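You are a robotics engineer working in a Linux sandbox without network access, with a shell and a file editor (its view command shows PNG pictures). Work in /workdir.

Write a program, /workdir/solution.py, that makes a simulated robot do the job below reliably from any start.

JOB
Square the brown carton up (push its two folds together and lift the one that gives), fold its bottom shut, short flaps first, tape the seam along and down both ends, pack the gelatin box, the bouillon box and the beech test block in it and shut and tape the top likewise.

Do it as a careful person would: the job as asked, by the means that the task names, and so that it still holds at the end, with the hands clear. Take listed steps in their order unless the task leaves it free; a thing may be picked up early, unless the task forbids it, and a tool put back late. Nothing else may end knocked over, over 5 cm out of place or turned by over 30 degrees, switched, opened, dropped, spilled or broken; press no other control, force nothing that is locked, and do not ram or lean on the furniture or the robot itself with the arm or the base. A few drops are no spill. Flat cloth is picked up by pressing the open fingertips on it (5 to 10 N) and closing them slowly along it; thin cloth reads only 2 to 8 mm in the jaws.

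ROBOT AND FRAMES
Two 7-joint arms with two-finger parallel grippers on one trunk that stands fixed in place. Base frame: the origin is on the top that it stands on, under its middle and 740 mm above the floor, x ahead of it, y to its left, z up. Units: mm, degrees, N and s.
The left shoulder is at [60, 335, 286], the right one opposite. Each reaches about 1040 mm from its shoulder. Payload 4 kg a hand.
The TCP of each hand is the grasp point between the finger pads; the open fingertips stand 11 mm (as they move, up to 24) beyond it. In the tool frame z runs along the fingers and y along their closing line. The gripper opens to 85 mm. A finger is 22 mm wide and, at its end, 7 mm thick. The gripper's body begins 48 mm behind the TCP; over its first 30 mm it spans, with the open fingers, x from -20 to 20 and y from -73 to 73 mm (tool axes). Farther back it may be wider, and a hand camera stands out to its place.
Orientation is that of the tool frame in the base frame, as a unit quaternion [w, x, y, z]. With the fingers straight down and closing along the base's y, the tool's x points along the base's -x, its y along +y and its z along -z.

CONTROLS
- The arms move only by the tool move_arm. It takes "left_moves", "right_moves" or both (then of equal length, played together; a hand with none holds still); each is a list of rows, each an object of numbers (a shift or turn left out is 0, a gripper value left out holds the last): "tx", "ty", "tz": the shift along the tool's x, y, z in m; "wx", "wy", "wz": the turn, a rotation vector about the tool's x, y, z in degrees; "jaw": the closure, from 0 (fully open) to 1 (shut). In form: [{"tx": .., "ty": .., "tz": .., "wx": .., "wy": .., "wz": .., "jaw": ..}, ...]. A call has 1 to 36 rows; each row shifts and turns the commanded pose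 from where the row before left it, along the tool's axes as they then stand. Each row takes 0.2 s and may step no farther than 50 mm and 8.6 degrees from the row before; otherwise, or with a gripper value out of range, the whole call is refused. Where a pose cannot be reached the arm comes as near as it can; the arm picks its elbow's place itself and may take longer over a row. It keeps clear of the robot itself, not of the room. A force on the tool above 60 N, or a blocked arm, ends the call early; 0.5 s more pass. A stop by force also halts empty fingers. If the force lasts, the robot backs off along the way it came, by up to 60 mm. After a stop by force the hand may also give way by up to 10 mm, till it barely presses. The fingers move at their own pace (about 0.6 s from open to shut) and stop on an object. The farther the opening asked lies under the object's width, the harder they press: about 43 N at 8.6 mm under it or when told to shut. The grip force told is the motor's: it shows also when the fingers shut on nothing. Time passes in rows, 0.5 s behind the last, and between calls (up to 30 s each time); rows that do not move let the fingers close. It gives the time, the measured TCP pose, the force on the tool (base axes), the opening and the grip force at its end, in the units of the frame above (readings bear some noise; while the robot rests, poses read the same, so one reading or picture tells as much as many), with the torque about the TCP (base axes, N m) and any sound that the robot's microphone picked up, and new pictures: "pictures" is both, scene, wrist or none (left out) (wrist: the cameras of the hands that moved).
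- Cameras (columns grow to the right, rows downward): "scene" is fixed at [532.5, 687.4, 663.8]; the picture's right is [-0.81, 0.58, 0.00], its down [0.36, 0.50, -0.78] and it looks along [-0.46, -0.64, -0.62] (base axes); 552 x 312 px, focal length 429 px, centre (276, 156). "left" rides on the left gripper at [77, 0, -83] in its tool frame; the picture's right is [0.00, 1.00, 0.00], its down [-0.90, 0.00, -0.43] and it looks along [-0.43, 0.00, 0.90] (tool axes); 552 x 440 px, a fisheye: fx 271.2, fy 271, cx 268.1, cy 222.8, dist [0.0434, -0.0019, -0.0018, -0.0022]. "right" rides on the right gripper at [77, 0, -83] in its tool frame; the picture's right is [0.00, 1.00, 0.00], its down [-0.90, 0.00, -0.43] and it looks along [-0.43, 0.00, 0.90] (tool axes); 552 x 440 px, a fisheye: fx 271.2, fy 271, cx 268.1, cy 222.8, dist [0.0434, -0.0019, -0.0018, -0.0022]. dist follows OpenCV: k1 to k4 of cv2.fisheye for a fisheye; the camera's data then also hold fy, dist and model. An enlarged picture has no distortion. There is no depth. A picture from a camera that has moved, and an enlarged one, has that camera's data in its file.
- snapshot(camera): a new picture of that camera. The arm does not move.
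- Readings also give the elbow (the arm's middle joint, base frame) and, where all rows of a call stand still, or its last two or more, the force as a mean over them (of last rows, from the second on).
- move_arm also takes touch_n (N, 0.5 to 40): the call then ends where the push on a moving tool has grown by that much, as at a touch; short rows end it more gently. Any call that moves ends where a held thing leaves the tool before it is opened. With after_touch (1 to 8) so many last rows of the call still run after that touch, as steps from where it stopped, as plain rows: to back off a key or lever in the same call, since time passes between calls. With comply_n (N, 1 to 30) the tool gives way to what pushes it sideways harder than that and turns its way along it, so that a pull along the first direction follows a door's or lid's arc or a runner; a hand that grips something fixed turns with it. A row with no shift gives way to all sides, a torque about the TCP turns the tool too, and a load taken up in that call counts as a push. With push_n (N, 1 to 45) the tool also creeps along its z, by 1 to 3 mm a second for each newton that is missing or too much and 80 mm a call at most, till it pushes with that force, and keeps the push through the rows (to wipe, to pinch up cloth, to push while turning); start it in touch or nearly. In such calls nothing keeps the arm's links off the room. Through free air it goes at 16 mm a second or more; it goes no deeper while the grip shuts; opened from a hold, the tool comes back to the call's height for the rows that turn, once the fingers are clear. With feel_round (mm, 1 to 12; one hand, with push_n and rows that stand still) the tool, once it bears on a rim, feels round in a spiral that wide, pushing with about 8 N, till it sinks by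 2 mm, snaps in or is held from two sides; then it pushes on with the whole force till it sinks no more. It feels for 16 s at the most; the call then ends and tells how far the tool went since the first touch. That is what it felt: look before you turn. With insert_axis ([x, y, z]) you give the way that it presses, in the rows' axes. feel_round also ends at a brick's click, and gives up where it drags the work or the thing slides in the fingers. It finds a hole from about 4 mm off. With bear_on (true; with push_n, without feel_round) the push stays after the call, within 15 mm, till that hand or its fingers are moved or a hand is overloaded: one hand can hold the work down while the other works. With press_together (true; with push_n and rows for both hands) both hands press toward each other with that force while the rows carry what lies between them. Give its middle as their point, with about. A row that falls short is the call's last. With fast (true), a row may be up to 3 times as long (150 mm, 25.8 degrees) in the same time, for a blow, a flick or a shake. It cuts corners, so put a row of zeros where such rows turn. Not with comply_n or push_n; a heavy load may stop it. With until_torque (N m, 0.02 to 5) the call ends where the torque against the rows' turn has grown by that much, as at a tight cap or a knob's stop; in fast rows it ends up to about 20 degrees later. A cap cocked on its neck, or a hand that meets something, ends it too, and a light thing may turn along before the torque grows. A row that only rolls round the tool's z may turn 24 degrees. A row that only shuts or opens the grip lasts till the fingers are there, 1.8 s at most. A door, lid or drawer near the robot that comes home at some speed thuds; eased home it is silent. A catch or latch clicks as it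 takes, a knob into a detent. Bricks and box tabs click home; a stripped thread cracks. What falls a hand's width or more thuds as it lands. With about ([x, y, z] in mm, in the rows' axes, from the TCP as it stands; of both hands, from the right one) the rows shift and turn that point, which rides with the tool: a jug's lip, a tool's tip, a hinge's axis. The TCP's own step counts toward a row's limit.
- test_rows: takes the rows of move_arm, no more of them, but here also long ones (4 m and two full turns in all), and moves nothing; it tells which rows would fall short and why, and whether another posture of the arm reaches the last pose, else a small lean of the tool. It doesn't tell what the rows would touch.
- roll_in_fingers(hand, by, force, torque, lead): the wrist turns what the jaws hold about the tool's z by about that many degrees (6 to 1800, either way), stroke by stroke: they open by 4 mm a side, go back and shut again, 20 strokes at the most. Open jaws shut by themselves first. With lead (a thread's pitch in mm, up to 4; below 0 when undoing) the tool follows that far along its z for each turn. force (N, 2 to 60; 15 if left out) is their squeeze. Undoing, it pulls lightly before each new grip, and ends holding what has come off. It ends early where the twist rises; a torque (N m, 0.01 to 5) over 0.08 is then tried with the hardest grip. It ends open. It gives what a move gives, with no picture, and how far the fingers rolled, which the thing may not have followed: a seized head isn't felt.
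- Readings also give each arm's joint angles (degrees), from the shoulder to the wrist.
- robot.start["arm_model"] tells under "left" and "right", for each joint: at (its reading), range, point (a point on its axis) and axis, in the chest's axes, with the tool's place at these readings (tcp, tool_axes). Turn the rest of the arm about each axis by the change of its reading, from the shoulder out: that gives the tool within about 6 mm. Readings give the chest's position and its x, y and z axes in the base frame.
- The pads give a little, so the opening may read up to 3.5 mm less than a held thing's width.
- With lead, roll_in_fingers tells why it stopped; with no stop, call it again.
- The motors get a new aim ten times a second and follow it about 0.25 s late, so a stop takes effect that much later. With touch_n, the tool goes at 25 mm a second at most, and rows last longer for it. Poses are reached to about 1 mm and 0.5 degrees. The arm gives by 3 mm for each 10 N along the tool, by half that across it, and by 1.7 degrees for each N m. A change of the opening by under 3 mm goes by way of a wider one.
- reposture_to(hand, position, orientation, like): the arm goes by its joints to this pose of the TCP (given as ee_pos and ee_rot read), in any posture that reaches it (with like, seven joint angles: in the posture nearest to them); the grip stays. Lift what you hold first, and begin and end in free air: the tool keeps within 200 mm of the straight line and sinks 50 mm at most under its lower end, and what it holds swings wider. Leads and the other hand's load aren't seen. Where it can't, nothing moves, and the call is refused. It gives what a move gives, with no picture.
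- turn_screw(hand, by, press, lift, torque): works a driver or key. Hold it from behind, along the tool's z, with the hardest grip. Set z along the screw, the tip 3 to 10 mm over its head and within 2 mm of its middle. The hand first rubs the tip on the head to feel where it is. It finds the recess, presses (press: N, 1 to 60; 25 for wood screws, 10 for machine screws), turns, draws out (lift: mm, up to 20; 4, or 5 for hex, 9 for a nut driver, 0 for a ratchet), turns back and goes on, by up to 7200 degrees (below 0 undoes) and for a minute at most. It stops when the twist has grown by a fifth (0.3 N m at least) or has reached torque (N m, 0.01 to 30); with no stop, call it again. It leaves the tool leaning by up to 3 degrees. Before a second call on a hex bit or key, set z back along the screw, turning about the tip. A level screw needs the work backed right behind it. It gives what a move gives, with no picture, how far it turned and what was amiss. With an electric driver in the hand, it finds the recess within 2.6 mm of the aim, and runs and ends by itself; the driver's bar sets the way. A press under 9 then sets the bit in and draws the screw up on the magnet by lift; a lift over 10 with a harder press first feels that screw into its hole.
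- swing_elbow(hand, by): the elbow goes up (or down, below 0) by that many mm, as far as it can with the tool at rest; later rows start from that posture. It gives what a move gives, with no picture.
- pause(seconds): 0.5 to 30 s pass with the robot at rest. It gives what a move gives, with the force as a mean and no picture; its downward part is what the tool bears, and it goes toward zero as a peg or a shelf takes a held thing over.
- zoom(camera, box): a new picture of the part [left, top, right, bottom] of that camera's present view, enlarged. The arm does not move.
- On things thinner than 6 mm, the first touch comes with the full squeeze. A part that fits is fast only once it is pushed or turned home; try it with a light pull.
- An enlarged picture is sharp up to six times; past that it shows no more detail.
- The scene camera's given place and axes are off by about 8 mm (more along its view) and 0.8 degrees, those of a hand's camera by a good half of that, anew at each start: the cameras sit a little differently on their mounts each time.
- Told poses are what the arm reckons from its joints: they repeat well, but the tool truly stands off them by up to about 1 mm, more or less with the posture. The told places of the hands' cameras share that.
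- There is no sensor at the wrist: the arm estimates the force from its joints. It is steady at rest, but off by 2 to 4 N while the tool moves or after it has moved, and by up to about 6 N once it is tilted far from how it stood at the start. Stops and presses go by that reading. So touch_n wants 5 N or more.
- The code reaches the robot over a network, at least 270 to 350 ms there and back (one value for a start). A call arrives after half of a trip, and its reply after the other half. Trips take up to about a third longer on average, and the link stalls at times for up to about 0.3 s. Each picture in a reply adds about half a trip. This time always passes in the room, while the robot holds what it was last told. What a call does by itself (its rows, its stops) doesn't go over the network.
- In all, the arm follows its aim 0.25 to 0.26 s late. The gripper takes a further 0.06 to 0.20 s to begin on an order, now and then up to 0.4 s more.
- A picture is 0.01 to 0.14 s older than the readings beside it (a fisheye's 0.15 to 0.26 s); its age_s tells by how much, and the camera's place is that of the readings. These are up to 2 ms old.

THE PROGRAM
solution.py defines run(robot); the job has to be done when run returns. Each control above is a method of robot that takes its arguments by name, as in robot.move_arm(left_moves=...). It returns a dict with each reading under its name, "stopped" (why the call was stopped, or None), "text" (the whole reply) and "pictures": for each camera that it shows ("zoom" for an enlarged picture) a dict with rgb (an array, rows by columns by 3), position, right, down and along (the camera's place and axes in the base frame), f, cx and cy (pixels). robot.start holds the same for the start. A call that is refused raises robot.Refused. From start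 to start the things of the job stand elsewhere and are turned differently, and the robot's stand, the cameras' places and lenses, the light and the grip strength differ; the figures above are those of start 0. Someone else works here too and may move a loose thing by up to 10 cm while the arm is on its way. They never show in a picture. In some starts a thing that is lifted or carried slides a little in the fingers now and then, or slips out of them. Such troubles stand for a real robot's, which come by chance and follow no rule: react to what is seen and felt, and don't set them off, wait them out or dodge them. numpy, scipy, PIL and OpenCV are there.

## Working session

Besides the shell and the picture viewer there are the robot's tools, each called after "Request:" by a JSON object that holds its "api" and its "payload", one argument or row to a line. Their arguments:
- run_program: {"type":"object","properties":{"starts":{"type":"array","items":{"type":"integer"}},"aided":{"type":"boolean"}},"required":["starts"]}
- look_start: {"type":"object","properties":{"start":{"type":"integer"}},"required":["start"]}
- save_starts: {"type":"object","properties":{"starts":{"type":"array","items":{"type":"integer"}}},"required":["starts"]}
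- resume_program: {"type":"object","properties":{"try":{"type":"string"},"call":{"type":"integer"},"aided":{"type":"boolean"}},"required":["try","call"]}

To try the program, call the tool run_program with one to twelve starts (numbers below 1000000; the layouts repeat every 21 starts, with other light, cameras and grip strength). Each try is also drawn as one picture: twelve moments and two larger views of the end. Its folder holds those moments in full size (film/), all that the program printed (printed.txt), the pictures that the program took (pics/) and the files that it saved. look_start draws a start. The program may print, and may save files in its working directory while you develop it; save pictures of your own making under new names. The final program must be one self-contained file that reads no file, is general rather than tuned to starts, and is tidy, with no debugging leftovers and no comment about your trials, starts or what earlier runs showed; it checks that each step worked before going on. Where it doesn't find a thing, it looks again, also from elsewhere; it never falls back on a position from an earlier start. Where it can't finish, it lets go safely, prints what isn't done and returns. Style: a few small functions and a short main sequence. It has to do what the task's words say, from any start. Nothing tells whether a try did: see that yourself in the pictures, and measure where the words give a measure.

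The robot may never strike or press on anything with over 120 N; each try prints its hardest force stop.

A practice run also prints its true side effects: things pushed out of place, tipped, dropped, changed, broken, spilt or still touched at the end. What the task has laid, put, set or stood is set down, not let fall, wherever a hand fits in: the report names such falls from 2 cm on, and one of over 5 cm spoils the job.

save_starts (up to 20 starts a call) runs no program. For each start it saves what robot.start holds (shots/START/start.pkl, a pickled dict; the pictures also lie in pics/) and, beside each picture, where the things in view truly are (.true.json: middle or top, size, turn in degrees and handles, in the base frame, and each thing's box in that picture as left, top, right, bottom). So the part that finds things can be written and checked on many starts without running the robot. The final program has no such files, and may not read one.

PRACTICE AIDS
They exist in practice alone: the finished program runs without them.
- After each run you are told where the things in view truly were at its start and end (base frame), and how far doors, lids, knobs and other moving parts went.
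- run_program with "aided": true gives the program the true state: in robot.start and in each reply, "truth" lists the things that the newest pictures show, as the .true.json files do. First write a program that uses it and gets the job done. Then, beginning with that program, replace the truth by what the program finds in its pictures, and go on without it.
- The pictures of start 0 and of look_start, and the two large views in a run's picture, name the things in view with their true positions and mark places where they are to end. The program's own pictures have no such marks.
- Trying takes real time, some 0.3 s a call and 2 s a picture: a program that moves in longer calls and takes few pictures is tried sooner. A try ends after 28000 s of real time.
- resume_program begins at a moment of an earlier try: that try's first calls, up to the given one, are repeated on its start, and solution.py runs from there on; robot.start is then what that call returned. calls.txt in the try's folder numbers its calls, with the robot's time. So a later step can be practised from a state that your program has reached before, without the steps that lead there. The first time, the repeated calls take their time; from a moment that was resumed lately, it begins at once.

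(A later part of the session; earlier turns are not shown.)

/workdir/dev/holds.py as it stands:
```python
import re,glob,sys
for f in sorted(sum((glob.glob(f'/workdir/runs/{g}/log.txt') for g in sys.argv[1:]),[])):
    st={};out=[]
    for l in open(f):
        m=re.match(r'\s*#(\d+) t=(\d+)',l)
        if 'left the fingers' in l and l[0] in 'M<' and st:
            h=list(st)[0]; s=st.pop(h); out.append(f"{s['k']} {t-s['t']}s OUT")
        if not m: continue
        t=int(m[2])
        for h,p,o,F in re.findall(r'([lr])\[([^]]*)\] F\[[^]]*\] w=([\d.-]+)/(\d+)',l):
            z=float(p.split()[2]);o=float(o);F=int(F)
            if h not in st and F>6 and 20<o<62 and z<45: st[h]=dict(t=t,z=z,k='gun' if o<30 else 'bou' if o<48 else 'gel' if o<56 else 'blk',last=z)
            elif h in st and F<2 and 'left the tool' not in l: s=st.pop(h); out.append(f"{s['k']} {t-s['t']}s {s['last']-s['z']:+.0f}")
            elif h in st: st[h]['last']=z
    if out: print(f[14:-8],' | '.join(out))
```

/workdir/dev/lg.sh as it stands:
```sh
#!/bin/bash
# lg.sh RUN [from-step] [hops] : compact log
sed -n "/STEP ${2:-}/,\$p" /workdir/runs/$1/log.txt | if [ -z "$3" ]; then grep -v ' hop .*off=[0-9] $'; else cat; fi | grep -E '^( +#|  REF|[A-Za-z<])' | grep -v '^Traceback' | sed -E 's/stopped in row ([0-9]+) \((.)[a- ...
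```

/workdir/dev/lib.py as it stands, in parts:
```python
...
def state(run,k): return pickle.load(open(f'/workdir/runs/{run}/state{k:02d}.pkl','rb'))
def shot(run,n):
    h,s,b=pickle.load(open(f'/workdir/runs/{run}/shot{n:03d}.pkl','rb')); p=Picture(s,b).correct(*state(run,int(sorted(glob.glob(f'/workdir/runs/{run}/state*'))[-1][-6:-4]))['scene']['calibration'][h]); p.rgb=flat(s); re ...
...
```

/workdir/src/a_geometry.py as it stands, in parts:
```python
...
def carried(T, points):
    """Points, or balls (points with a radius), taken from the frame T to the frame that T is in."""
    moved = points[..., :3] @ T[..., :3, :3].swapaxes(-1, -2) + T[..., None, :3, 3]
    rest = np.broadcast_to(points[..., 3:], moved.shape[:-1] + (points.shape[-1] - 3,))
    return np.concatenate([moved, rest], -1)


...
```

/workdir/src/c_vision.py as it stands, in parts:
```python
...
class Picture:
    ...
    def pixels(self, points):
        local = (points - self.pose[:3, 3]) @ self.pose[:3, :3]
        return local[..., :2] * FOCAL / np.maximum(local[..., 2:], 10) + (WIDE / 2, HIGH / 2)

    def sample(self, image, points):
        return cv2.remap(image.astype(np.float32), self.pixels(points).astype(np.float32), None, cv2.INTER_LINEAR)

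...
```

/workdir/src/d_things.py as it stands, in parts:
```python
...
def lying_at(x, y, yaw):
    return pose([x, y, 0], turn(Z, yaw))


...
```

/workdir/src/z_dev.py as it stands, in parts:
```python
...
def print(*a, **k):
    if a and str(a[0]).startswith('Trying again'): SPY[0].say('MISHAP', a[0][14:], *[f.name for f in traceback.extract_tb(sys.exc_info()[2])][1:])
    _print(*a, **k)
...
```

```bash
cd /workdir; cat dev/cases.py; cat dev/resurvey.py; cat dev/park.py; cat dev/dry2.py; cat dev/dry.py; dev/lg.sh 056_start1 | head -20; ls runs/056_start1 | head -40
```

```text
"""python3 dev/cases.py RUNGLOB [name] [draw indices]: redo the recorded recognitions"""
import sys;sys.path.insert(0,'/workdir/dev')
from resurvey import *
import os
def draw(sc,thing,ps,true=None):
    out=[]
    for p in ps:
        v=sc.votes(thing,p);g=p.grey.astype(float)
        im=np.dstack([g*.6+100*(v>0)*v,g*.6+30*(v!=0),g*.6+70*(v<0)*-v]).clip(0,255).astype(np.uint8).copy()
        for col,(T,f) in ([((0,255,0),true)] if true else [])+[((255,255,0),(thing.pose,thing.form))]:
            for o in p.pixels(carried(T,thing.solids(f))): cv2.polylines(im,[cv2.convexHull((o*16).astype(np.int32))],True,col,1,cv2.LINE_AA,4)
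        out.append(im[:,60:-60])
    return out
def sheet(ims,cols=3,scale=.8):
    ims=ims+[ims[0]*0]*(-len(ims)%cols);M=np.vstack([np.hstack(ims[i:i+cols]) for i in range(0,len(ims),cols)])
    Image.fromarray(cv2.resize(M,None,fx=scale,fy=scale,interpolation=cv2.INTER_AREA)).save('/tmp/s.png')
def load(d,c):
    st=pickle.load(open(f"{d}/state{max(1,c['step']):02d}.pkl",'rb'));sc=restore(Spy(Dry(st['start'],st['reply'])),st)
    thing=next(t for t in [sc.carton,sc.gun,*sc.items] if t.name==c['name']);thing.pose,thing.form=c['before'][0],c['before'][1].copy()
    if c['stance']: thing.stance=c['stance']
    return sc,thing,shots(d,sc.calibration,c['shots'])
if __name__=='__main__':
  ims=[]
  for d in sorted(glob.glob('/workdir/runs/'+sys.argv[1])):
    if not os.path.exists(d+'/cases.pkl'): continue
    for c in pickle.load(open(d+'/cases.pkl','rb')):
        if len(sys.argv)>2 and sys.argv[2] not in c['name'] or c['step']==0: continue
        if len(sys.argv)>3 and str(c['shots'][0]) not in sys.argv[3:]: continue
        sc,thing,ps=load(d,c);ok=Scene.recognise(sc,thing,ps,*c.get('args',()));msg=f"{d[14:]} s{c['step']} {c['name'][:6]} {c['shots']} {c.get('args','')} {ok} q={np.round(sc.quality,2).tolist()} {thing.form}"
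        if c['true']: D=inv(c['true'][0])@thing.pose;msg+=f" ERR {D[:2,3]} {bearing(D[:3,0]):.1f} true {c['true'][1]}"
        print(msg)
        if len(sys.argv)>3: ims+=draw(sc,thing,ps,c['true'])
  if ims: sheet(ims,2 if len(ims)<5 else 3)
import sys;sys.path.insert(0,'/workdir/dev')
from dry2 import *
from PIL import Image
def shots(d,cal,ns=None):
    out=[]
    for f in ([f'{d}/shot{n:03d}.pkl' for n in ns] if ns else sorted(glob.glob(d+'/shot*.pkl'))[:8]):
        h,shot,balls=pickle.load(open(f,'rb'));p=Picture(shot,balls).correct(*cal[h]);p.shot=shot;p.h=h;out.append(p)
    return out
if __name__=='__main__':
  for d in sorted(glob.glob('/workdir/runs/'+sys.argv[1])):
    st=pickle.load(open(d+'/state01.pkl','rb'));spy=Spy(Dry(st['start'],st['reply']));spy.truth=st['truth'];sc=Scene(spy);sc.take_stock(shots(d,st['scene']['calibration']))
    out=[]
    for t in sc.arms.things:
        tr=true_state(spy,t,0)
        if tr: D=inv(tr[0])@t.pose;out.append(np.r_[D[:2,3],bearing(D[:3,0])])
    print(d[-8:],*out)
    if len(sys.argv)>2:
        st['furniture']=sc.arms.furniture;st['scene'].update(bench=sc.bench,open_bench=sc.open_bench,site=sc.site)
        st['things']=[(t.pose,t.form,getattr(t,'stance',None),True) for t in sc.arms.things];pickle.dump(st,open(d+'/state01.pkl','wb'))
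import sys;sys.path.insert(0,'/workdir/dev')
import dry2
from dry2 import *
top=[0];_hop=Arms.hop
def hop(s,h,T,q):
    if h in s.held: top[0]=max(top[0],T[2,3])
    return _hop(s,h,T,q)
Arms.hop=hop
_put=dry2.put_down
def put(scene,h,goal,*a):
    t,g=scene.arms.held[h];p=t.pose[:2,3].round().astype(int);_put(scene,h,goal,*a)
    print(f"| {t.name[:3]} {h[0]}{np.degrees(np.arccos(-g[2,2])):.0f} {p}>{goal[:2,3].round().astype(int)} z{top[0]:.0f}",end=" ");top[0]=0
dry2.put_down=put
_sq=dry2.square_up
def sq(scene): print("| pin",way_to_pin(scene.arms,scene.carton),end=" ");_sq(scene)
dry2.square_up=sq
for d in sorted(sum((glob.glob('/workdir/runs/'+g) for g in sys.argv[2:]),[])):
    st=pickle.load(open(d+'/state01.pkl','rb'));print(d[-7:],end=' ')
    run(Dry(st['start'],st['reply']),(d.split('/')[-1],1),int(sys.argv[1]))
    print('    NEAR',*[f'{k[0]}{k[1]}-{k[2]}:{v}' for k,v in dry2.NEAR.items()]);dry2.NEAR.clear()
"""python3 dev/dry2.py RUNGLOB STEP [STOP]  |  python3 dev/dry2.py survey START"""
import sys,glob,pickle
for f in sorted(glob.glob('/workdir/src/*.py')): exec(compile(open(f).read(),f,'exec'))
class Dry:
    class Refused(Exception): pass
    def __init__(s,start,reply):
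        s.start=start;s.s=dict(reply,text='',stopped=None);s.ch={h:Chain(start['arm_model'][h],np.array(start['chest position'])) for h in HANDS}
    def set(s,h,q,T):
        *v,w=Rotation.from_matrix(T[:3,:3]).as_quat();s.s[h+'_joint angles']=list(q);s.s[h+'_ee_pos']=list(T[:3,3]);s.s[h+'_ee_rot']=[w,*v]
    def move_arm(s,**kw):
        s.s['text']=''
        for h in HANDS:
            rows=kw.get(h+'_moves')
            if not rows: continue
            w,*v=s.s[h+'_ee_rot'];T=pose(s.s[h+'_ee_pos'],Rotation.from_quat([*v,w]).as_matrix());q=np.array([s.s[h+'_joint angles']])
            for r in rows:
                T=T@pose([1000*r.get(k,0) for k in('tx','ty','tz')],Rotation.from_rotvec([r.get(k,0) for k in('wx','wy','wz')],degrees=True).as_matrix())
                q,ok=s.ch[h].solve(T,q,30)
                if not ok[0]: s.s['text']=f'!!!! {h} SHORT'
                bystanders(h,T)
                if 'jaw' in r:
                    s.s[h+'_grip_width']=round(85*(1-r['jaw']),1);f=sys._getframe()
                    while f:
                        if f.f_code.co_name=='pick_up' and s.s[h+'_grip_width']<f.f_locals['width']: s.s[h+'_grip_width']=f.f_locals['width'];s.s[h+'_finger_force']=10
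                        f=f.f_back
            s.set(h,q[0],T);n=len(rows)
        s.s['clock']+=0.2*n+0.8
        B=[s.ch[h].balls(np.array([s.s[h+'_joint angles']]),hand_balls(s.s[h+'_grip_width']))[0] for h in HANDS]
        g=min(ball_gap(*B),*[ball_gap(b[3:],TRUNK) for b in B])
        if g<10: s.s['text']+=f' !!!! gap {g:.0f}'
        if sys._getframe(3).f_code.co_name=='finish' and sys._getframe(3).f_locals.get('tilt')==2: s.s['text']+=' snap'
        return dict(s.s)
    def reposture_to(s,hand,position,orientation,like):
        s.s['clock']+=1.5+np.abs(np.array(like)-s.s[hand+'_joint angles']).max()/35
        w,*v=orientation;s.set(hand,like,pose(position,Rotation.from_quat([*v,w]).as_matrix()));return dict(s.s)
NEAR={}
def bystanders(h,T):
    f=sys._getframe();L={}
    while f: L[f.f_code.co_name]=f.f_locals;f=f.f_back
    if 'attempt' not in L: return
    scene=L['attempt']['scene'];mine=[L[k]['thing'] for k in('pick_up','put_down') if k in L]
    sets={'hand':carried(T,scene.arms.body(h))};c=scene.carton
    if 'roll_over' in L and 'paths' in L['roll_over'] and len(L['move']['paths'][h])>5:
        S=c.solids(c.form);P=np.vstack([np.linspace(S[:,i],S[:,j],12).reshape(-1,3) for i,j in((0,4),(3,7),(2,6),(0,2),(4,6))])
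        sets['carton']=np.c_[carried(T@inv(L['roll_over']['paths'][h][2])@c.pose,P),np.zeros(len(P))]
    for t in scene.arms.standing():
        if t is not c and t not in mine:
            for k,B in sets.items():
                g=box_gap(B,*t.box());key=(scene.step,k[0]+h[0],t.name[:3])
                if g<NEAR.get(key,15): NEAR[key]=round(g)
def give(s,h): return np.array([0,8*SIDE[h],6.])
Arms.give=give
def is_taped(*a): return True
def press(self,x,z,tilt,normal): self.arms.move({self.h:self.tool(x,z,tilt)},step=5,angle=3)
Taping.press=press
Scene.fit=lambda s,t,p,g:(g[0],t.form)
_reach=Arms.best_postures
def reach(s,paths):
    try: return _reach(s,paths)
    except Failed:
      for h,path in paths.items():
        path=subdivided([path],40,10)[0]
        ch=s.chain[h];seeds=np.random.RandomState(1).uniform(ch.low,ch.high,(200,7))*0.8;runs=ch.follow(path,seeds)
        print('WHY',h,'runs',len(runs),'stretch',norm(np.array(path)[:,:3]@[0,0,-310,1]-ch.points[1],axis=1).round()[::max(1,len(path)//10)])
        if not len(runs): print('   prefix',[(k,len(ch.follow(path[:k],seeds))) for k in range(1,len(path)+1,max(1,len(path)//8))])
        else:
            res=[]
            for r in runs:
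                B=ch.balls(r,s.body(h));res.append([ball_gap(B[:,3:],TRUNK).min(),ball_gap(B[:,3:],s.balls(OTHER[h])).min(),ball_gap(B[:,11:],B[:,:4]).min(),ball_gap(B[:,12:24],B[:,4:9]).min(),*[box_gap(B[:,1:],*b).min() for b in s.furniture],min(box_gap(B[:,1:12],*b).min() for b in [t.box() for t in s.standing()]),(B[:,:12,2]-B[:,:12,3]).min()])
            print('   trunk other self self2 furn*5 things table',np.round(max(res,key=min)))
      raise
Arms.best_postures=reach
if __name__=='__main__':
  if sys.argv[1]=='survey':
    for k in sys.argv[2:]:
        st=pickle.load(open(f'/workdir/shots/{k}/start.pkl','rb'));spy=Spy(Dry(st,st));arms=Arms(spy);t0=time.time()
        arms.furniture = [(pose(out * (reach + 1000)), np.array([1000, 1000, height])) for out, reach, height in
                          ((X, 610, 2000), (-X, 90, 2000), (Y, 700, 2000), (-Y, 700, 2000), (X, 380, 280))]
        arms.move({h: shifted(arms.aim[h], (400 - arms.aim[h][2, 3]) * Z) for h in HANDS})
        for h in sorted(HANDS, key=lambda h: SIDE[h] * arms.aim[h][1, 3]):
            arms.rest(OTHER[h])
            for T in survey_views(h): arms.reach(h,[T])
        print(k,spy.n,arms.reply['clock'],time.time()-t0)
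  else:
    for d in sorted(glob.glob('/workdir/runs/'+sys.argv[1])):
        k=int(sys.argv[2]);st=pickle.load(open(d+f'/state{k:02d}.pkl','rb'));print(d,end=' ')
        run(Dry(st['start'],st['reply']),(d.split('/')[-1],k),int(sys.argv[3]) if len(sys.argv)>3 else 99)
        print(*[l[:170] for l in open('/tmp/log.txt') if '!!!!' in l][:4],end='')
"""Kinematic stand-in for the robot: python3 dev/dry.py START|state.pkl [file]"""
import sys,runpy,copy
sys.path.insert(0,'/workdir/dev')
from plan import *
def state(src):
    if ':' not in src: return pickle.load(open(f'/workdir/shots/{src}/start.pkl','rb'))
    import glob
    run,call=src.split(':');run=glob.glob(f'/workdir/runs/{run}*')[0]
    t=float(open(run+'/calls.txt').read().split('\n')[int(call)-1].split()[1])
    return [a for a in pickle.load(open(run+'/aims.pkl','rb')) if a[0]['clock']<=t+0.06][-1][0]
class Dry:
    class Refused(Exception): pass
    def __init__(s,src):
        s.start=state(src);s.s=dict(s.start);s.s['text']='';s.s['stopped']=None
        d=pickle.load(open('/workdir/shots/0/start.pkl','rb'));s.pics=d['pictures']
        s.kin={h:Kin(d['arm_model'][h],np.array(d['chest position'])) for h in HANDS};s.dry=True
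    def set(s,h,q,T):
        s.s[h+'_joint angles']=list(q);s.s[h+'_ee_pos']=list(T[:3,3]);s.s[h+'_ee_rot']=quat(T[:3,:3])
    def move_arm(s,**kw):
        s.s['text']=''
        for h in HANDS:
            rows=kw.get(h+'_moves')
            if not rows: continue
            T=pose(s.s[h+'_ee_pos'],unquat(s.s[h+'_ee_rot']));q=s.s[h+'_joint angles']
            for r in rows:
                T=T@pose([1000*r.get(k,0) for k in('tx','ty','tz')],Rot.from_rotvec(np.radians([r.get(k,0) for k in('wx','wy','wz')])).as_matrix())
                q,e=s.kin[h].ik(T,q)
                if e>2: s.s['text']=f'!!!! {h} SHORT {e:.0f}'
                if 'jaw' in r: s.s[h+'_grip_width']=round(85*(1-r['jaw']),1)
            s.set(h,q,T);n=len(rows)
        s.s['clock']+=0.2*n+0.8
        return dict(s.s)
    def reposture_to(s,hand,position,orientation,like=None):
        T=pose(position,unquat(orientation));q,e=s.kin[hand].ik(T,like or s.s[hand+'_joint angles']);s.set(hand,q,T);s.s['clock']+=4;return dict(s.s)
    def pause(s,seconds): s.s['clock']+=seconds;return dict(s.s)
    def test_rows(s,**kw): return {'text':'dry'}
    def snapshot(s,camera): return {'pictures':s.pics,'truth':[]}
    def zoom(s,camera,box): return {'pictures':{'zoom':s.pics['scene']},'truth':[]}
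if __name__=='__main__':
    runpy.run_path(sys.argv[2] if len(sys.argv)>2 else '/workdir/solution.py')['run'](Dry(sys.argv[1]))
STEP 0 find the things: call 0 clock 0 real 0
 #1 t=2 l[426.2 171. 399.5] F[1 0 0] w=85.1/0 r[464.5 -281.6 399.8] F[-2 0 -1] w=85.1/0
see carton [4, 6, 8, 10, 13, 15, 17, 19] q=[0.97, 0.02] at [142.5 156.5] 90.0 [2. 0. 0.] ERR [1.5 -0.5] -0.0 true [2. 0. 0.]
see tape gun [4, 6, 8, 10, 13, 15, 17, 19] q=[0.81, -0.22] at [182.5 532.4] -170.0 [] ERR [0.5 2.1] 0.0
see gelatin box [4, 6, 8, 10, 13, 15, 17, 19] q=[0.87, 0.01] at [8. -208.] -164.5 [] ERR [-1.7 1.4] 2.5
see bouillon box [4, 6, 8, 10, 13, 15, 17, 19] q=[0.76, 0.0] at [243. -248.] -100.0 [] ERR [-0.2 1.] 1.0
see beech test block [4, 6, 8, 10, 13, 15, 17, 19] ok=False q=[0.0, 0.0] 1.0s
see beech test block [22, 24, 26, 28] ok=False q=[0.41, 0.17] 0.5s
see beech test block [31, 33, 35, 37] q=[0.53, 0.17] at [50. 809.] 18.0 [] ERR [-696.5 578.3] 61.0
STEP 1 move the gelatin box out of the way: call 37 clock 144 real 242
STEP 2 move the bouillon box out of the way: call 37 clock 144 real 242
 #39 t=157 hop l[670 -56 652] q=[-18 30 -60 78 -87 16 -5] off=29 [-23. 38. -77. 78. -58. 5. -23.]
see bouillon box [42] q=[0.69, 0.0] at [242. -249.] -101.5 [] ERR [1. 0.2] -0.5
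 #43 t=166 l[243.4 -248.2 141.8] F[0 1 0] w=78.5/0
 #44 t=171 l[241.8 -249. 32.] F[2 1 0] w=78.5/0
 #45 t=173 l[241.9 -249. 31.9] F[1 1 0] w=49.2/0
 #46 t=174 l[241.8 -249. 31.9] F[1 0 0] w=46.5/0
 #47 t=176 l[241.9 -249. 32.1] F[1 0 1] w=44.9/4
 #48 t=178 l[241.9 -249. 32.4] F[1 0 1] w=43.2/13
 #49 t=180 l[241.9 -249.3 142.1] F[-1 1 -2] w=43.2/14
calls.txt
cases.pkl
film
film.png
log.txt
pics
printed.txt
shot004.pkl
shot006.pkl
shot008.pkl
shot010.pkl
shot013.pkl
shot015.pkl
shot017.pkl
shot019.pkl
shot022.pkl
shot024.pkl
shot026.pkl
shot028.pkl
shot031.pkl
shot033.pkl
shot035.pkl
shot037.pkl
shot042.pkl
shot056.pkl
shot063.pkl
shot070.pkl
shot072.pkl
shot076.pkl
shot077.pkl
shot090.pkl
shot092.pkl
shot094.pkl
shot096.pkl
shot099.pkl
shot101.pkl
shot103.pkl
shot105.pkl
shot108.pkl
shot110.pkl
```

```bash
cd /workdir; cat > /tmp/a.py <<'E'
exec(open('/workdir/dev/lib.py').read())
run='056_start1'
st=state(run,1); t=st['truth']['beech test block']; print(t)
c=np.array(t['centre'],float)
ims=[]
for n in (4,6,8,10,13,15,17,19):
    p=shot(run,n); u,v=p.pixels(c).astype(int)
    rgb=np.pad(p.rgb,((100,100),(100,100),(0,0))); u=np.clip(u,-30,780); v=np.clip(v,-30,540)
    ims.append(cv2.resize(rgb[v+100-50:v+100+50,u+100-60:u+100+60],None,fx=2.6,fy=2.6,interpolation=cv2.INTER_CUBIC))
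cv2.imwrite('/tmp/s.png',np.vstack([np.hstack(ims[:4]),np.hstack(ims[4:])])[...,::-1])
E
python3 /tmp/a.py; grep -h 'see beech' runs/036*/log.txt runs/042*/log.txt runs/047*/log.txt runs/05*/log.txt | grep ', 19\|, 18\|, 20\|, 21' | sed -E 's/.*ok=//; s/true form.*//' | head -40
```

```text
{'name': 'beech test block', 'centre': [165.0, -89.0, 18.0], 'size': [60.0, 40.0, 35.0], 'yaw': -133.0, 'tilt': 0, 'foot_top_z': [0.0, 35.0], 'n': 37}
True q=[0.86, 0.0] 1.0s at [ 262.5 -197.5] -130.8 [] ERR [0.  0.7] 1.2 
True q=[0.84, 0.0] 1.0s at [ 194.  -123.5] -140.8 [] ERR [0.3 0.4] 0.2 
True q=[0.81, 0.0] 1.0s at [ 11. 238.] -70.5 [] ERR [-1.6 -1.5] -0.5 
True q=[0.82, 0.0] 0.9s at [ 253.5 -210.5] -175.5 [] ERR [-0.5  0.5] -0.5 
True q=[0.84, 0.0] 1.0s at [331. -94.] -100.0 [] ERR [-1.  -0.2] -0.0 
True q=[0.79, 0.0] 0.9s at [118. 230.] -55.0 [] ERR [-0.6 -0.8] -3.0 
True q=[0.83, 0.0] 1.0s at [322.  48.] -86.2 [] ERR [-0.9  1.1] -0.3 
True q=[0.82, 0.0] 1.0s at [ 209. -169.] -50.2 [] ERR [ 0.8 -0.6] 0.8 
True q=[0.77, 0.02] 0.9s at [165.5 -88. ] -42.0 [] ERR [-0.3  1.1] 1.0 
True q=[0.77, 0.0] 0.8s at [302.  76.] -40.0 [] ERR [0. 0.] 0.0 
True q=[0.86, 0.0] 0.8s at [216. -94.] -105.8 [] ERR [ 0.3 -1. ] 0.2 
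True q=[0.85, 0.01] 0.9s at [344.   4.] -28.3 [] ERR [-1.   1.7] 1.7 
True q=[0.83, 0.0] 0.9s at [ 144. -243.] -85.5 [] ERR [-0.1 -1. ] 0.5 
True q=[0.85, 0.01] 0.8s at [312.5  72. ] -170.0 [] ERR [ 0.5 -0.1] -1.0 
True q=[0.86, 0.0] 0.9s at [131.5 -53.5] -34.2 [] ERR [-0.7  0.1] 2.8 
True q=[0.8, 0.02] 0.9s at [348.  48.] -105.5 [] ERR [0.7 1.2] 1.5 
True q=[0.79, 0.0] 0.9s at [222.5  10. ] -149.5 [] ERR [-0.4  0.2] 0.5 
False q=[0.3, 0.03] 0.8s
True q=[0.84, 0.0] 0.8s at [325.5  56.5] -131.0 [] ERR [ 0.7 -0.1] -1.0 
True q=[0.83, 0.0] 0.9s at [232.5 -69. ] 160.0 [] ERR [0.5 0.2] 1.0 
True q=[0.8, 0.0] 1.2s at [ 262. -198.] -131.5 [] ERR [0.7 0.7] 0.5 
True q=[0.77, 0.0] 1.2s at [ 193.5 -123.5] -141.0 [] ERR [0.7 0.1] -0.0 
True q=[0.59, 0.0] 1.2s at [119.5 230.5] -52.5 [] ERR [-0.1  0.7] -0.5 
True q=[0.73, 0.0] 1.1s at [321.  45.] -86.2 [] ERR [ 2.  -0.1] -0.3 
True q=[0.8, 0.0] 1.4s at [ 262.5 -197.5] -132.0 [] ERR [0.  0.7] -0.0 
True q=[0.77, 0.0] 1.2s at [ 194. -124.] -140.0 [] ERR [0.6 0.8] 1.0 
True q=[0.59, 0.0] 1.3s at [119.  229.5] -57.0 [] ERR [ 0.4 -0.3] -5.0 
True q=[0.74, 0.0] 1.2s at [321.  47.] -85.5 [] ERR [-0. -0.] 0.5 
True q=[0.81, 0.0] 1.1s at [ 262.  -197.5] -132.5 [] ERR [0.4 0.3] -0.5 
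True q=[0.78, 0.0] 1.0s at [ 194. -124.] -139.5 [] ERR [0.6 0.8] 1.5 
True q=[0.58, 0.0] 1.0s at [118.5 231. ] -53.8 [] ERR [-1.1  0.2] -1.8 
True q=[0.74, 0.0] 1.0s at [322.   45.5] -87.8 [] ERR [1.6 0.9] -1.7 
False q=[0.0, 0.0] 1.0s
True q=[0.77, 0.0] 1.0s at [ 193. -124.] -142.5 [] ERR [1.4 0.1] -1.5 
True q=[0.75, 0.0] 1.0s at [ 12.  237.5] -68.8 [] ERR [-0.8 -0.8] 1.2 
True q=[0.58, 0.0] 1.0s at [118. 231.] -56.0 [] ERR [-1.4 -0.2] -4.0 
```

View /tmp/s.png

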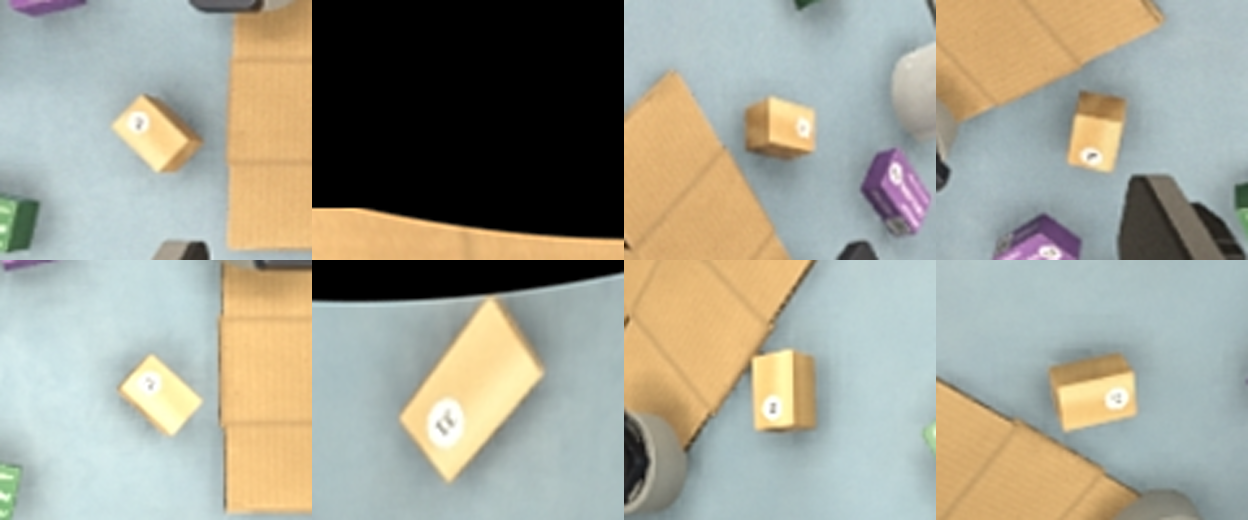

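```bash
cd /workdir; cat > /tmp/a.py <<'E'
exec(open('/workdir/dev/lib.py').read())
import os
for d in sorted(glob.glob('/workdir/runs/036*')+glob.glob('/workdir/runs/042*')+glob.glob('/workdir/runs/056*')):
    run=os.path.basename(d)
    st=state(run,1); t=st['truth']['beech test block']
    T=lying_at(*t['centre'][:2],t['yaw'])
    pts=carried(T,np.array([[[x,y,35] for x in range(-25,26,5) for y in (-15,-13,13,15)]],float))
    out=[]
    for f in sorted(glob.glob(d+'/shot*.pkl'))[:8:2]:
        p=shot(run,int(f[-7:-4]))
        if p.sample(p.clear,pts).mean()<0.9: continue
        out.append((np.round(100*np.median(p.sample(p.tint,pts)[0],0)).astype(int).tolist(),int(np.median(p.sample(p.rgb[...,0],pts)))))
    print(run,*out)
E
python3 /tmp/a.py
```

```text
036_start0 ([20, -31], 229) ([20, -29], 219) ([22, -32], 232) ([24, -35], 212)
036_start12 ([18, -29], 242) ([20, -33], 230) ([8, -31], 255) ([11, -28], 252)
036_start14 ([16, -29], 244) ([12, -18], 233) ([19, -31], 224) ([20, -32], 208)
036_start16 ([13, -29], 242) ([14, -28], 231) ([14, -29], 254) ([18, -32], 244)
036_start19 ([19, -31], 238) ([15, -33], 254) ([10, -22], 246)
036_start2 ([9, -25], 251) ([11, -22], 239) ([10, -27], 254) ([19, -33], 252)
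036_start3 ([19, -27], 207) ([18, -28], 220) ([17, -27], 235)
036_start9 ([14, -27], 253) ([14, -31], 254) ([13, -26], 203) ([16, -25], 211)
042_start1 ([8, -23], 254) ([9, -27], 252) ([1, -20], 255) ([5, -26], 253)
042_start10 ([7, -23], 253) ([7, -28], 255) ([4, -33], 255)
042_start11 ([17, -30], 220) ([21, -32], 223) ([19, -32], 214) ([23, -35], 220)
042_start13 ([15, -24], 242) ([22, -33], 220) ([19, -30], 224) ([19, -33], 230)
042_start15 ([8, -25], 255) ([12, -25], 244) ([19, -32], 235)
042_start17 ([21, -32], 197) ([19, -31], 238) ([21, -34], 226)
042_start18 ([19, -31], 235) ([20, -32], 221) ([10, -30], 254) ([15, -28], 246)
042_start4 ([18, -29], 230) ([11, -28], 254) ([13, -29], 254)
042_start5 ([16, -32], 254) ([13, -35], 254) ([8, -25], 255) ([14, -30], 214)
042_start6 ([20, -32], 224) ([23, -36], 210) ([19, -31], 227) ([21, -30], 191)
042_start7 ([18, -27], 216) ([16, -29], 245) ([16, -31], 228)
042_start8 ([16, -30], 254) ([15, -31], 253) ([13, -29], 254) ([15, -31], 236)
056_start1 ([8, -23], 254) ([10, -27], 253) ([1, -17], 255) ([5, -27], 254)
056_start12 ([18, -30], 231) ([20, -33], 230) ([10, -30], 254) ([11, -28], 252)
056_start14 ([19, -30], 225) ([11, -16], 216) ([19, -31], 220) ([21, -32], 223)
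056_start2 ([10, -27], 254) ([11, -21], 230) ([7, -26], 255) ([19, -33], 252)
```

```bash
cd /workdir; python3 dev/holds.py '0[45]*' 2>&1 | cut -c1-230 | tail -30; grep -l 'left the' runs/*/log.txt
```

```text
041_start0 gel 10s +0
043_start0 gel 15s +0 | bou 22s +0 | blk 14s +0
046_start0 gun 92s -0 | gel 17s +7
047_start0 gel 18s +0 | bou 14s +0 | blk 20s +0 | gun 101s -0
047_start12 gel 16s +6 | bou 17s +5 | blk 15s +0
047_start2 gel 19s -0 | bou 17s -0 | blk 16s -1
047_start3 gel 15s +0 | bou 20s -0 | blk 16s -0
048_start0 gun 120s +0
050_start0 gel 18s +0 | bou 12s +0 | blk 23s +0 | gun 72s -0
050_start12 gel 16s -0 | bou 17s +0 | blk 14s -0
050_start2 gel 18s -1 | bou 17s -0 | blk 16s -0
050_start3 gel 15s -0 | bou 20s -0 | blk 17s -0
053_start0 gel 18s +0 | bou 21s -0 | blk 22s +0 | gun 98s +0 | gel 22s +7 | bou 25s +7 | blk 25s +4 | gun 101s -0
053_start12 gel 14s +0 | bou 18s +4 | blk 21s +8 | gun 111s +17 | gel 22s +7 | bou 21s +11 | blk 27s +4 | gun 75s +6 | gun 103s +0
053_start2 gel 23s -0 | bou 2s OUT | bou 20s -0
053_start3 gel 18s +0 | bou 22s +0 | blk 18s -0 | gun 110s -0 | gel 21s +7 | bou 30s +7 | blk 25s +4 | gun 113s +0
056_start1 bou 19s +0
056_start12 gel 19s -0 | bou 18s -0 | blk 21s +0 | gun 30s OUT
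056_start14 gel 14s -1 | bou 21s +0 | gun 102s +0 | gun 57s OUT
056_start2 gel 22s -0 | bou 24s OUT
runs/046_start0/log.txt
runs/047_start0/log.txt
runs/048_start0/log.txt
runs/050_start0/log.txt
runs/050_start12/log.txt
runs/053_start0/log.txt
runs/053_start12/log.txt
runs/053_start2/log.txt
runs/056_start1/log.txt
runs/056_start12/log.txt
runs/056_start14/log.txt
runs/056_start2/log.txt
```

```bash
cd /workdir; dev/lg.sh 053_start3 10 1 | head -62 | cut -c1-130
```

```text
STEP 10 tape the bottom: call 181 clock 601 real 837
 #182 t=606 hop l[350 420 380] q=[-93 21 -101 93 21 91 -54] off=2 
 #183 t=614 hop r[350 -420 380] q=[-120 -18 -77 93 -17 92 -1] off=2 
 #184 t=616 l[349.9 419.5 380.] F[0 -1 1] w=85.2/0 r[349.8 -420. 380.1] F[0 1 0] w=84.8/0
 #185 t=620 hop l[108 662 174] q=[-93 27 -31 106 25 69 -92] off=5 
 #186 t=624 hop l[-262 483 141] q=[-97 37 33 119 32 49 -132] off=3 
see tape gun [187] q=[0.84, -0.04] at [-250.2 503.1] -124.8 [] ERR [3.6 1.] 0.2
 #188 t=626 l[-262.2 483. 141.3] F[-1 0 0] w=54.4/0
 #189 t=632 l[-266.1 479.9 30.5] F[-1 0 0] w=54.4/0
 #190 t=633 l[-266.2 480.2 30.8] F[-1 0 0] w=22.0/21
 #191 t=635 l[-265.6 479.7 141.2] F[-1 -2 -4] w=22.0/20
 #192 t=639 hop r[299 -86 306] q=[-117 -25 -132 87 -24 100 -12] off=7 
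see carton [193] q=[0.96, -0.04] at [235. -88.5] 0.8 [89.2 90. 44.5] ERR [-3.1 -1.4] -0.2 true [88.9 87.4 44.2]
 #194 t=647 r[304.4 -90.9 193.2] F[-2 -1 14] w=86.8/2
SHUT [234.5 -85.] 1.25 [90.5 90. 90.] had [237.5 -88.] 1.25 (np.float64(0.980822578699795), np.float64(0.018861505382197243))
 #196 t=654 hop l[153 568 178] q=[-58 16 6 117 4 64 -130] off=4 
 #197 t=657 hop l[253 203 292] q=[-27 -5 -31 117 -21 78 -132] off=0 
 #198 t=659 hop l[99 95 301] q=[-21 -7 -41 128 -41 83 -107] off=3 
 #199 t=662 hop l[142 -47 411] q=[-5 -12 -38 115 -59 74 -126] off=0 
 #200 t=663 hop l[115 -88 432] q=[1 -17 -42 111 -57 65 -124] off=0 
 #201 t=666 l[115.4 -88. 329.2] F[-2 1 -3] w=22.0/21
 #202 t=668 l[139.7 -88.2 328.3] F[-7 0 -2] w=22.0/21
 #203 t=670 l[142.7 -87.6 371.3] F[-6 0 -4] w=22.0/21 heard: rip
 #204 t=673 l[153. -87. 392.7] F[-1 0 -4] w=22.0/21 heard: rip
 #205 t=674 l[163.6 -87.4 391.5] F[-2 -1 3] w=22.0/21
 #206 t=675 l[164. -87.4 391.2] F[-1 0 8] w=22.0/21
 #207 t=678 l[208.5 -86.6 391.] F[-4 0 11] w=22.0/21 heard: rip
 #208 t=681 l[257.5 -85.3 390.7] F[-3 1 10] w=22.0/21 heard: rip, rip
 #209 t=684 r[303.7 -90.7 228.2] F[0 -1 1] w=84.8/0
 #210 t=686 r[257.8 -146.3 216.8] F[1 -1 4] w=16.8/0
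 #211 t=688 r[258. -146.7 204.2] F[-2 -1 16] w=16.8/0
 #212 t=691 l[307.8 -84.2 388.2] F[-3 0 10] w=22.0/21 heard: rip, rip
 #213 t=696 l[402.9 -81.9 367.4] F[-2 -1 6] w=22.4/21 heard: rip, rip
 #214 t=697 l[403. -81.7 367.3] F[-2 -1 7] w=22.4/21
 #215 t=702 l[489.5 -80. 329.8] F[-3 0 4] w=22.8/20 heard: rip, rip
 #216 t=703 l[490.3 -79.2 329.1] F[-2 0 7] w=22.8/21
 #217 t=706 l[509.1 -79.2 312.2] F[-1 0 -3] w=22.0/21
 #218 t=707 l[499.7 -79.3 315.1] F[2 0 -4] w=22.0/21
 #219 t=709 l[495.3 -79. 315.2] F[4 1 -4] w=22.4/20 heard: rip
 #220 t=711 l[493.2 -79.6 274.1] F[3 1 -2] w=22.8/21 heard: rip
 #221 t=713 l[472.4 -79.7 287.6] F[4 -1 -6] w=23.2/21 heard: snap
 #222 t=715 l[512.6 -80. 287.6] F[-2 -1 -3] w=22.0/21
 #223 t=716 l[513.1 -79.8 388.3] F[-2 0 -5] w=22.0/21
 #224 t=719 r[257.5 -151.6 264.6] F[-1 -1 2] w=16.8/0
 #225 t=722 hop r[350 -420 381] q=[-120 -18 -77 93 -17 91 -1] off=2 
 #226 t=724 r[350.3 -420.2 380.1] F[-2 -1 0] w=85.2/0
 #227 t=728 hop l[537 542 213] q=[-36 40 -6 69 -13 81 -126] off=0 
 #228 t=731 hop l[-56 740 203] q=[-77 28 23 94 9 67 -110] off=4 
 #229 t=733 hop l[-266 480 141] q=[-92 39 42 118 25 46 -125] off=2 
 #230 t=738 l[-266.5 480.6 53.8] F[-1 1 -5] w=22.0/21
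 #231 t=741 l[-266.4 480.2 30.7] F[-1 0 -3] w=22.0/21 TOUCH l10
 #232 t=743 l[-266.4 480.3 30.9] F[-1 0 0] w=29.6/0
 #233 t=745 l[-265.8 480.1 140.9] F[-1 1 1] w=29.6/0
 #234 t=750 hop r[300 -239 442] q=[-108 8 -118 87 -9 100 -77] off=6 
 #236 t=753 hop l[-10 672 110] q=[-74 35 13 109 18 57 -122] off=4 
 #237 t=755 hop l[310 606 170] q=[-58 29 -20 99 14 68 -123] off=4 
 #238 t=759 hop l[300 63 443] q=[-29 17 -86 80 3 90 -120] off=4 
see carton [235, 239] q=[0.96, 0.0] at [239.5 -86.] 1.8 [88.2 90. 90.] ERR [-0.1 1.] 0.8 true [90. 90. 90.2]
STEP 11 turn the carton over: call 239 clock 759 real 1099
 #240 t=762 l[299.8 63.5 443.] F[-1 -1 1] w=24.8/0 r[299.7 -239.4 442.2] F[-1 -1 0] w=25.6/0
 #241 t=769 hop r[680 -505 540] q=[-77 24 -82 88 53 25 2] off=3 
 #242 t=772 hop r[695 -423 308] q=[-62 38 -56 106 90 -8 29] off=1 
```

```bash
cd /workdir; grep -H -e 'MISHAP' runs/*/log.txt | sed -E 's/runs.//; s/.log.txt:MISHAP//' | cut -c1-170; grep -H 'FAILED' runs/04*/printed.txt runs/05*/printed.txt | sed -E 's/runs.//; s/.printed.txt:FAILED//' | cut -c1-170; head -5 runs/053_start3/calls.txt | cut -c1-300
```

```text
047_start0 Failed('the carton is not where it was')
047_start12 Failed('the flat carton does not follow the fingers')
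047_start2 Failed('no arm can reach a flap to pin')
047_start3 Failed('the flat carton does not follow the fingers')
050_start0 Failed('the fingers missed the bouillon box')
050_start0 Failed('the tape did not take on the carton')
050_start12 Failed('the flat carton does not follow the fingers')
050_start2 Failed('the carton does not stay open')
050_start3 Failed('the flat carton does not follow the fingers')
053_start12 a move ended early (stopped (right hand): the arm was blocked (forearm on something outside); the commanded pose is now the measured one). fold_flaps bend_fla
053_start12 a move ended early (out of reach). tape_seam start shift move
053_start2 the bouillon box left the fingers. set_aside shift_item pick_up shift move check_hold
056_start1 a move ended early (stopped in row 6 (right hand): the force on the tool passed its limit at 67 N (the readings are from after the stop); the commanded pose is
056_start12 the tape gun left the fingers. tape_seam reach travel <genexpr> glide hop reposture check_hold
056_start14 the right arm finds no way. tape_seam reach travel
056_start2 the right arm finds no way. set_aside shift_item put_down reach travel
041_start0 2 move the bouillon box out of the way Refused('it found no way there; nothing moved')
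043_start0 5 square the carton up Failed('the carton does not stay open')
044_start0 6 square it up Failed('the carton does not stay open')
046_start0 14 pack the bouillon box Failed('an arm finds no way')
047_start0 12 open the top wide Failed('a move ended early (stopped in row 4 (right hand): the force on the tool passed its limit at 84 N (the readings are from after the
047_start12 4 bring the carton within reach Failed('the flat carton does not follow the fingers')
047_start2 6 square it up Failed('no arm can reach a flap to pin')
047_start3 4 bring the carton within reach Failed('the flat carton does not follow the fingers')
050_start0 10 tape the bottom Failed('no arm can reach the tape gun')
050_start12 4 bring the carton within reach Failed('the flat carton does not follow the fingers')
050_start2 6 square it up Failed('the carton does not stay open')
050_start3 4 bring the carton within reach Failed('the flat carton does not follow the fingers')
053_start2 2 move the bouillon box out of the way Failed('no arm can reach a flap to pin')
056_start1 5 push the carton open Failed('a move ended early (stopped in row 6 (right hand): the force on the tool passed its limit at 90 N (the readings are from after t
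056_start12 10 tape the bottom Failed('the carton does not turn with the hand')
056_start14 10 tape the bottom Failed('the tape gun left the fingers')
056_start2 2 move the bouillon box out of the way Failed('the bouillon box left the fingers')
1 1.3 s move_arm
2 9.9 s reposture_to
3 15.0 s reposture_to
4 15.4 s snapshot
5 21.8 s reposture_to
```

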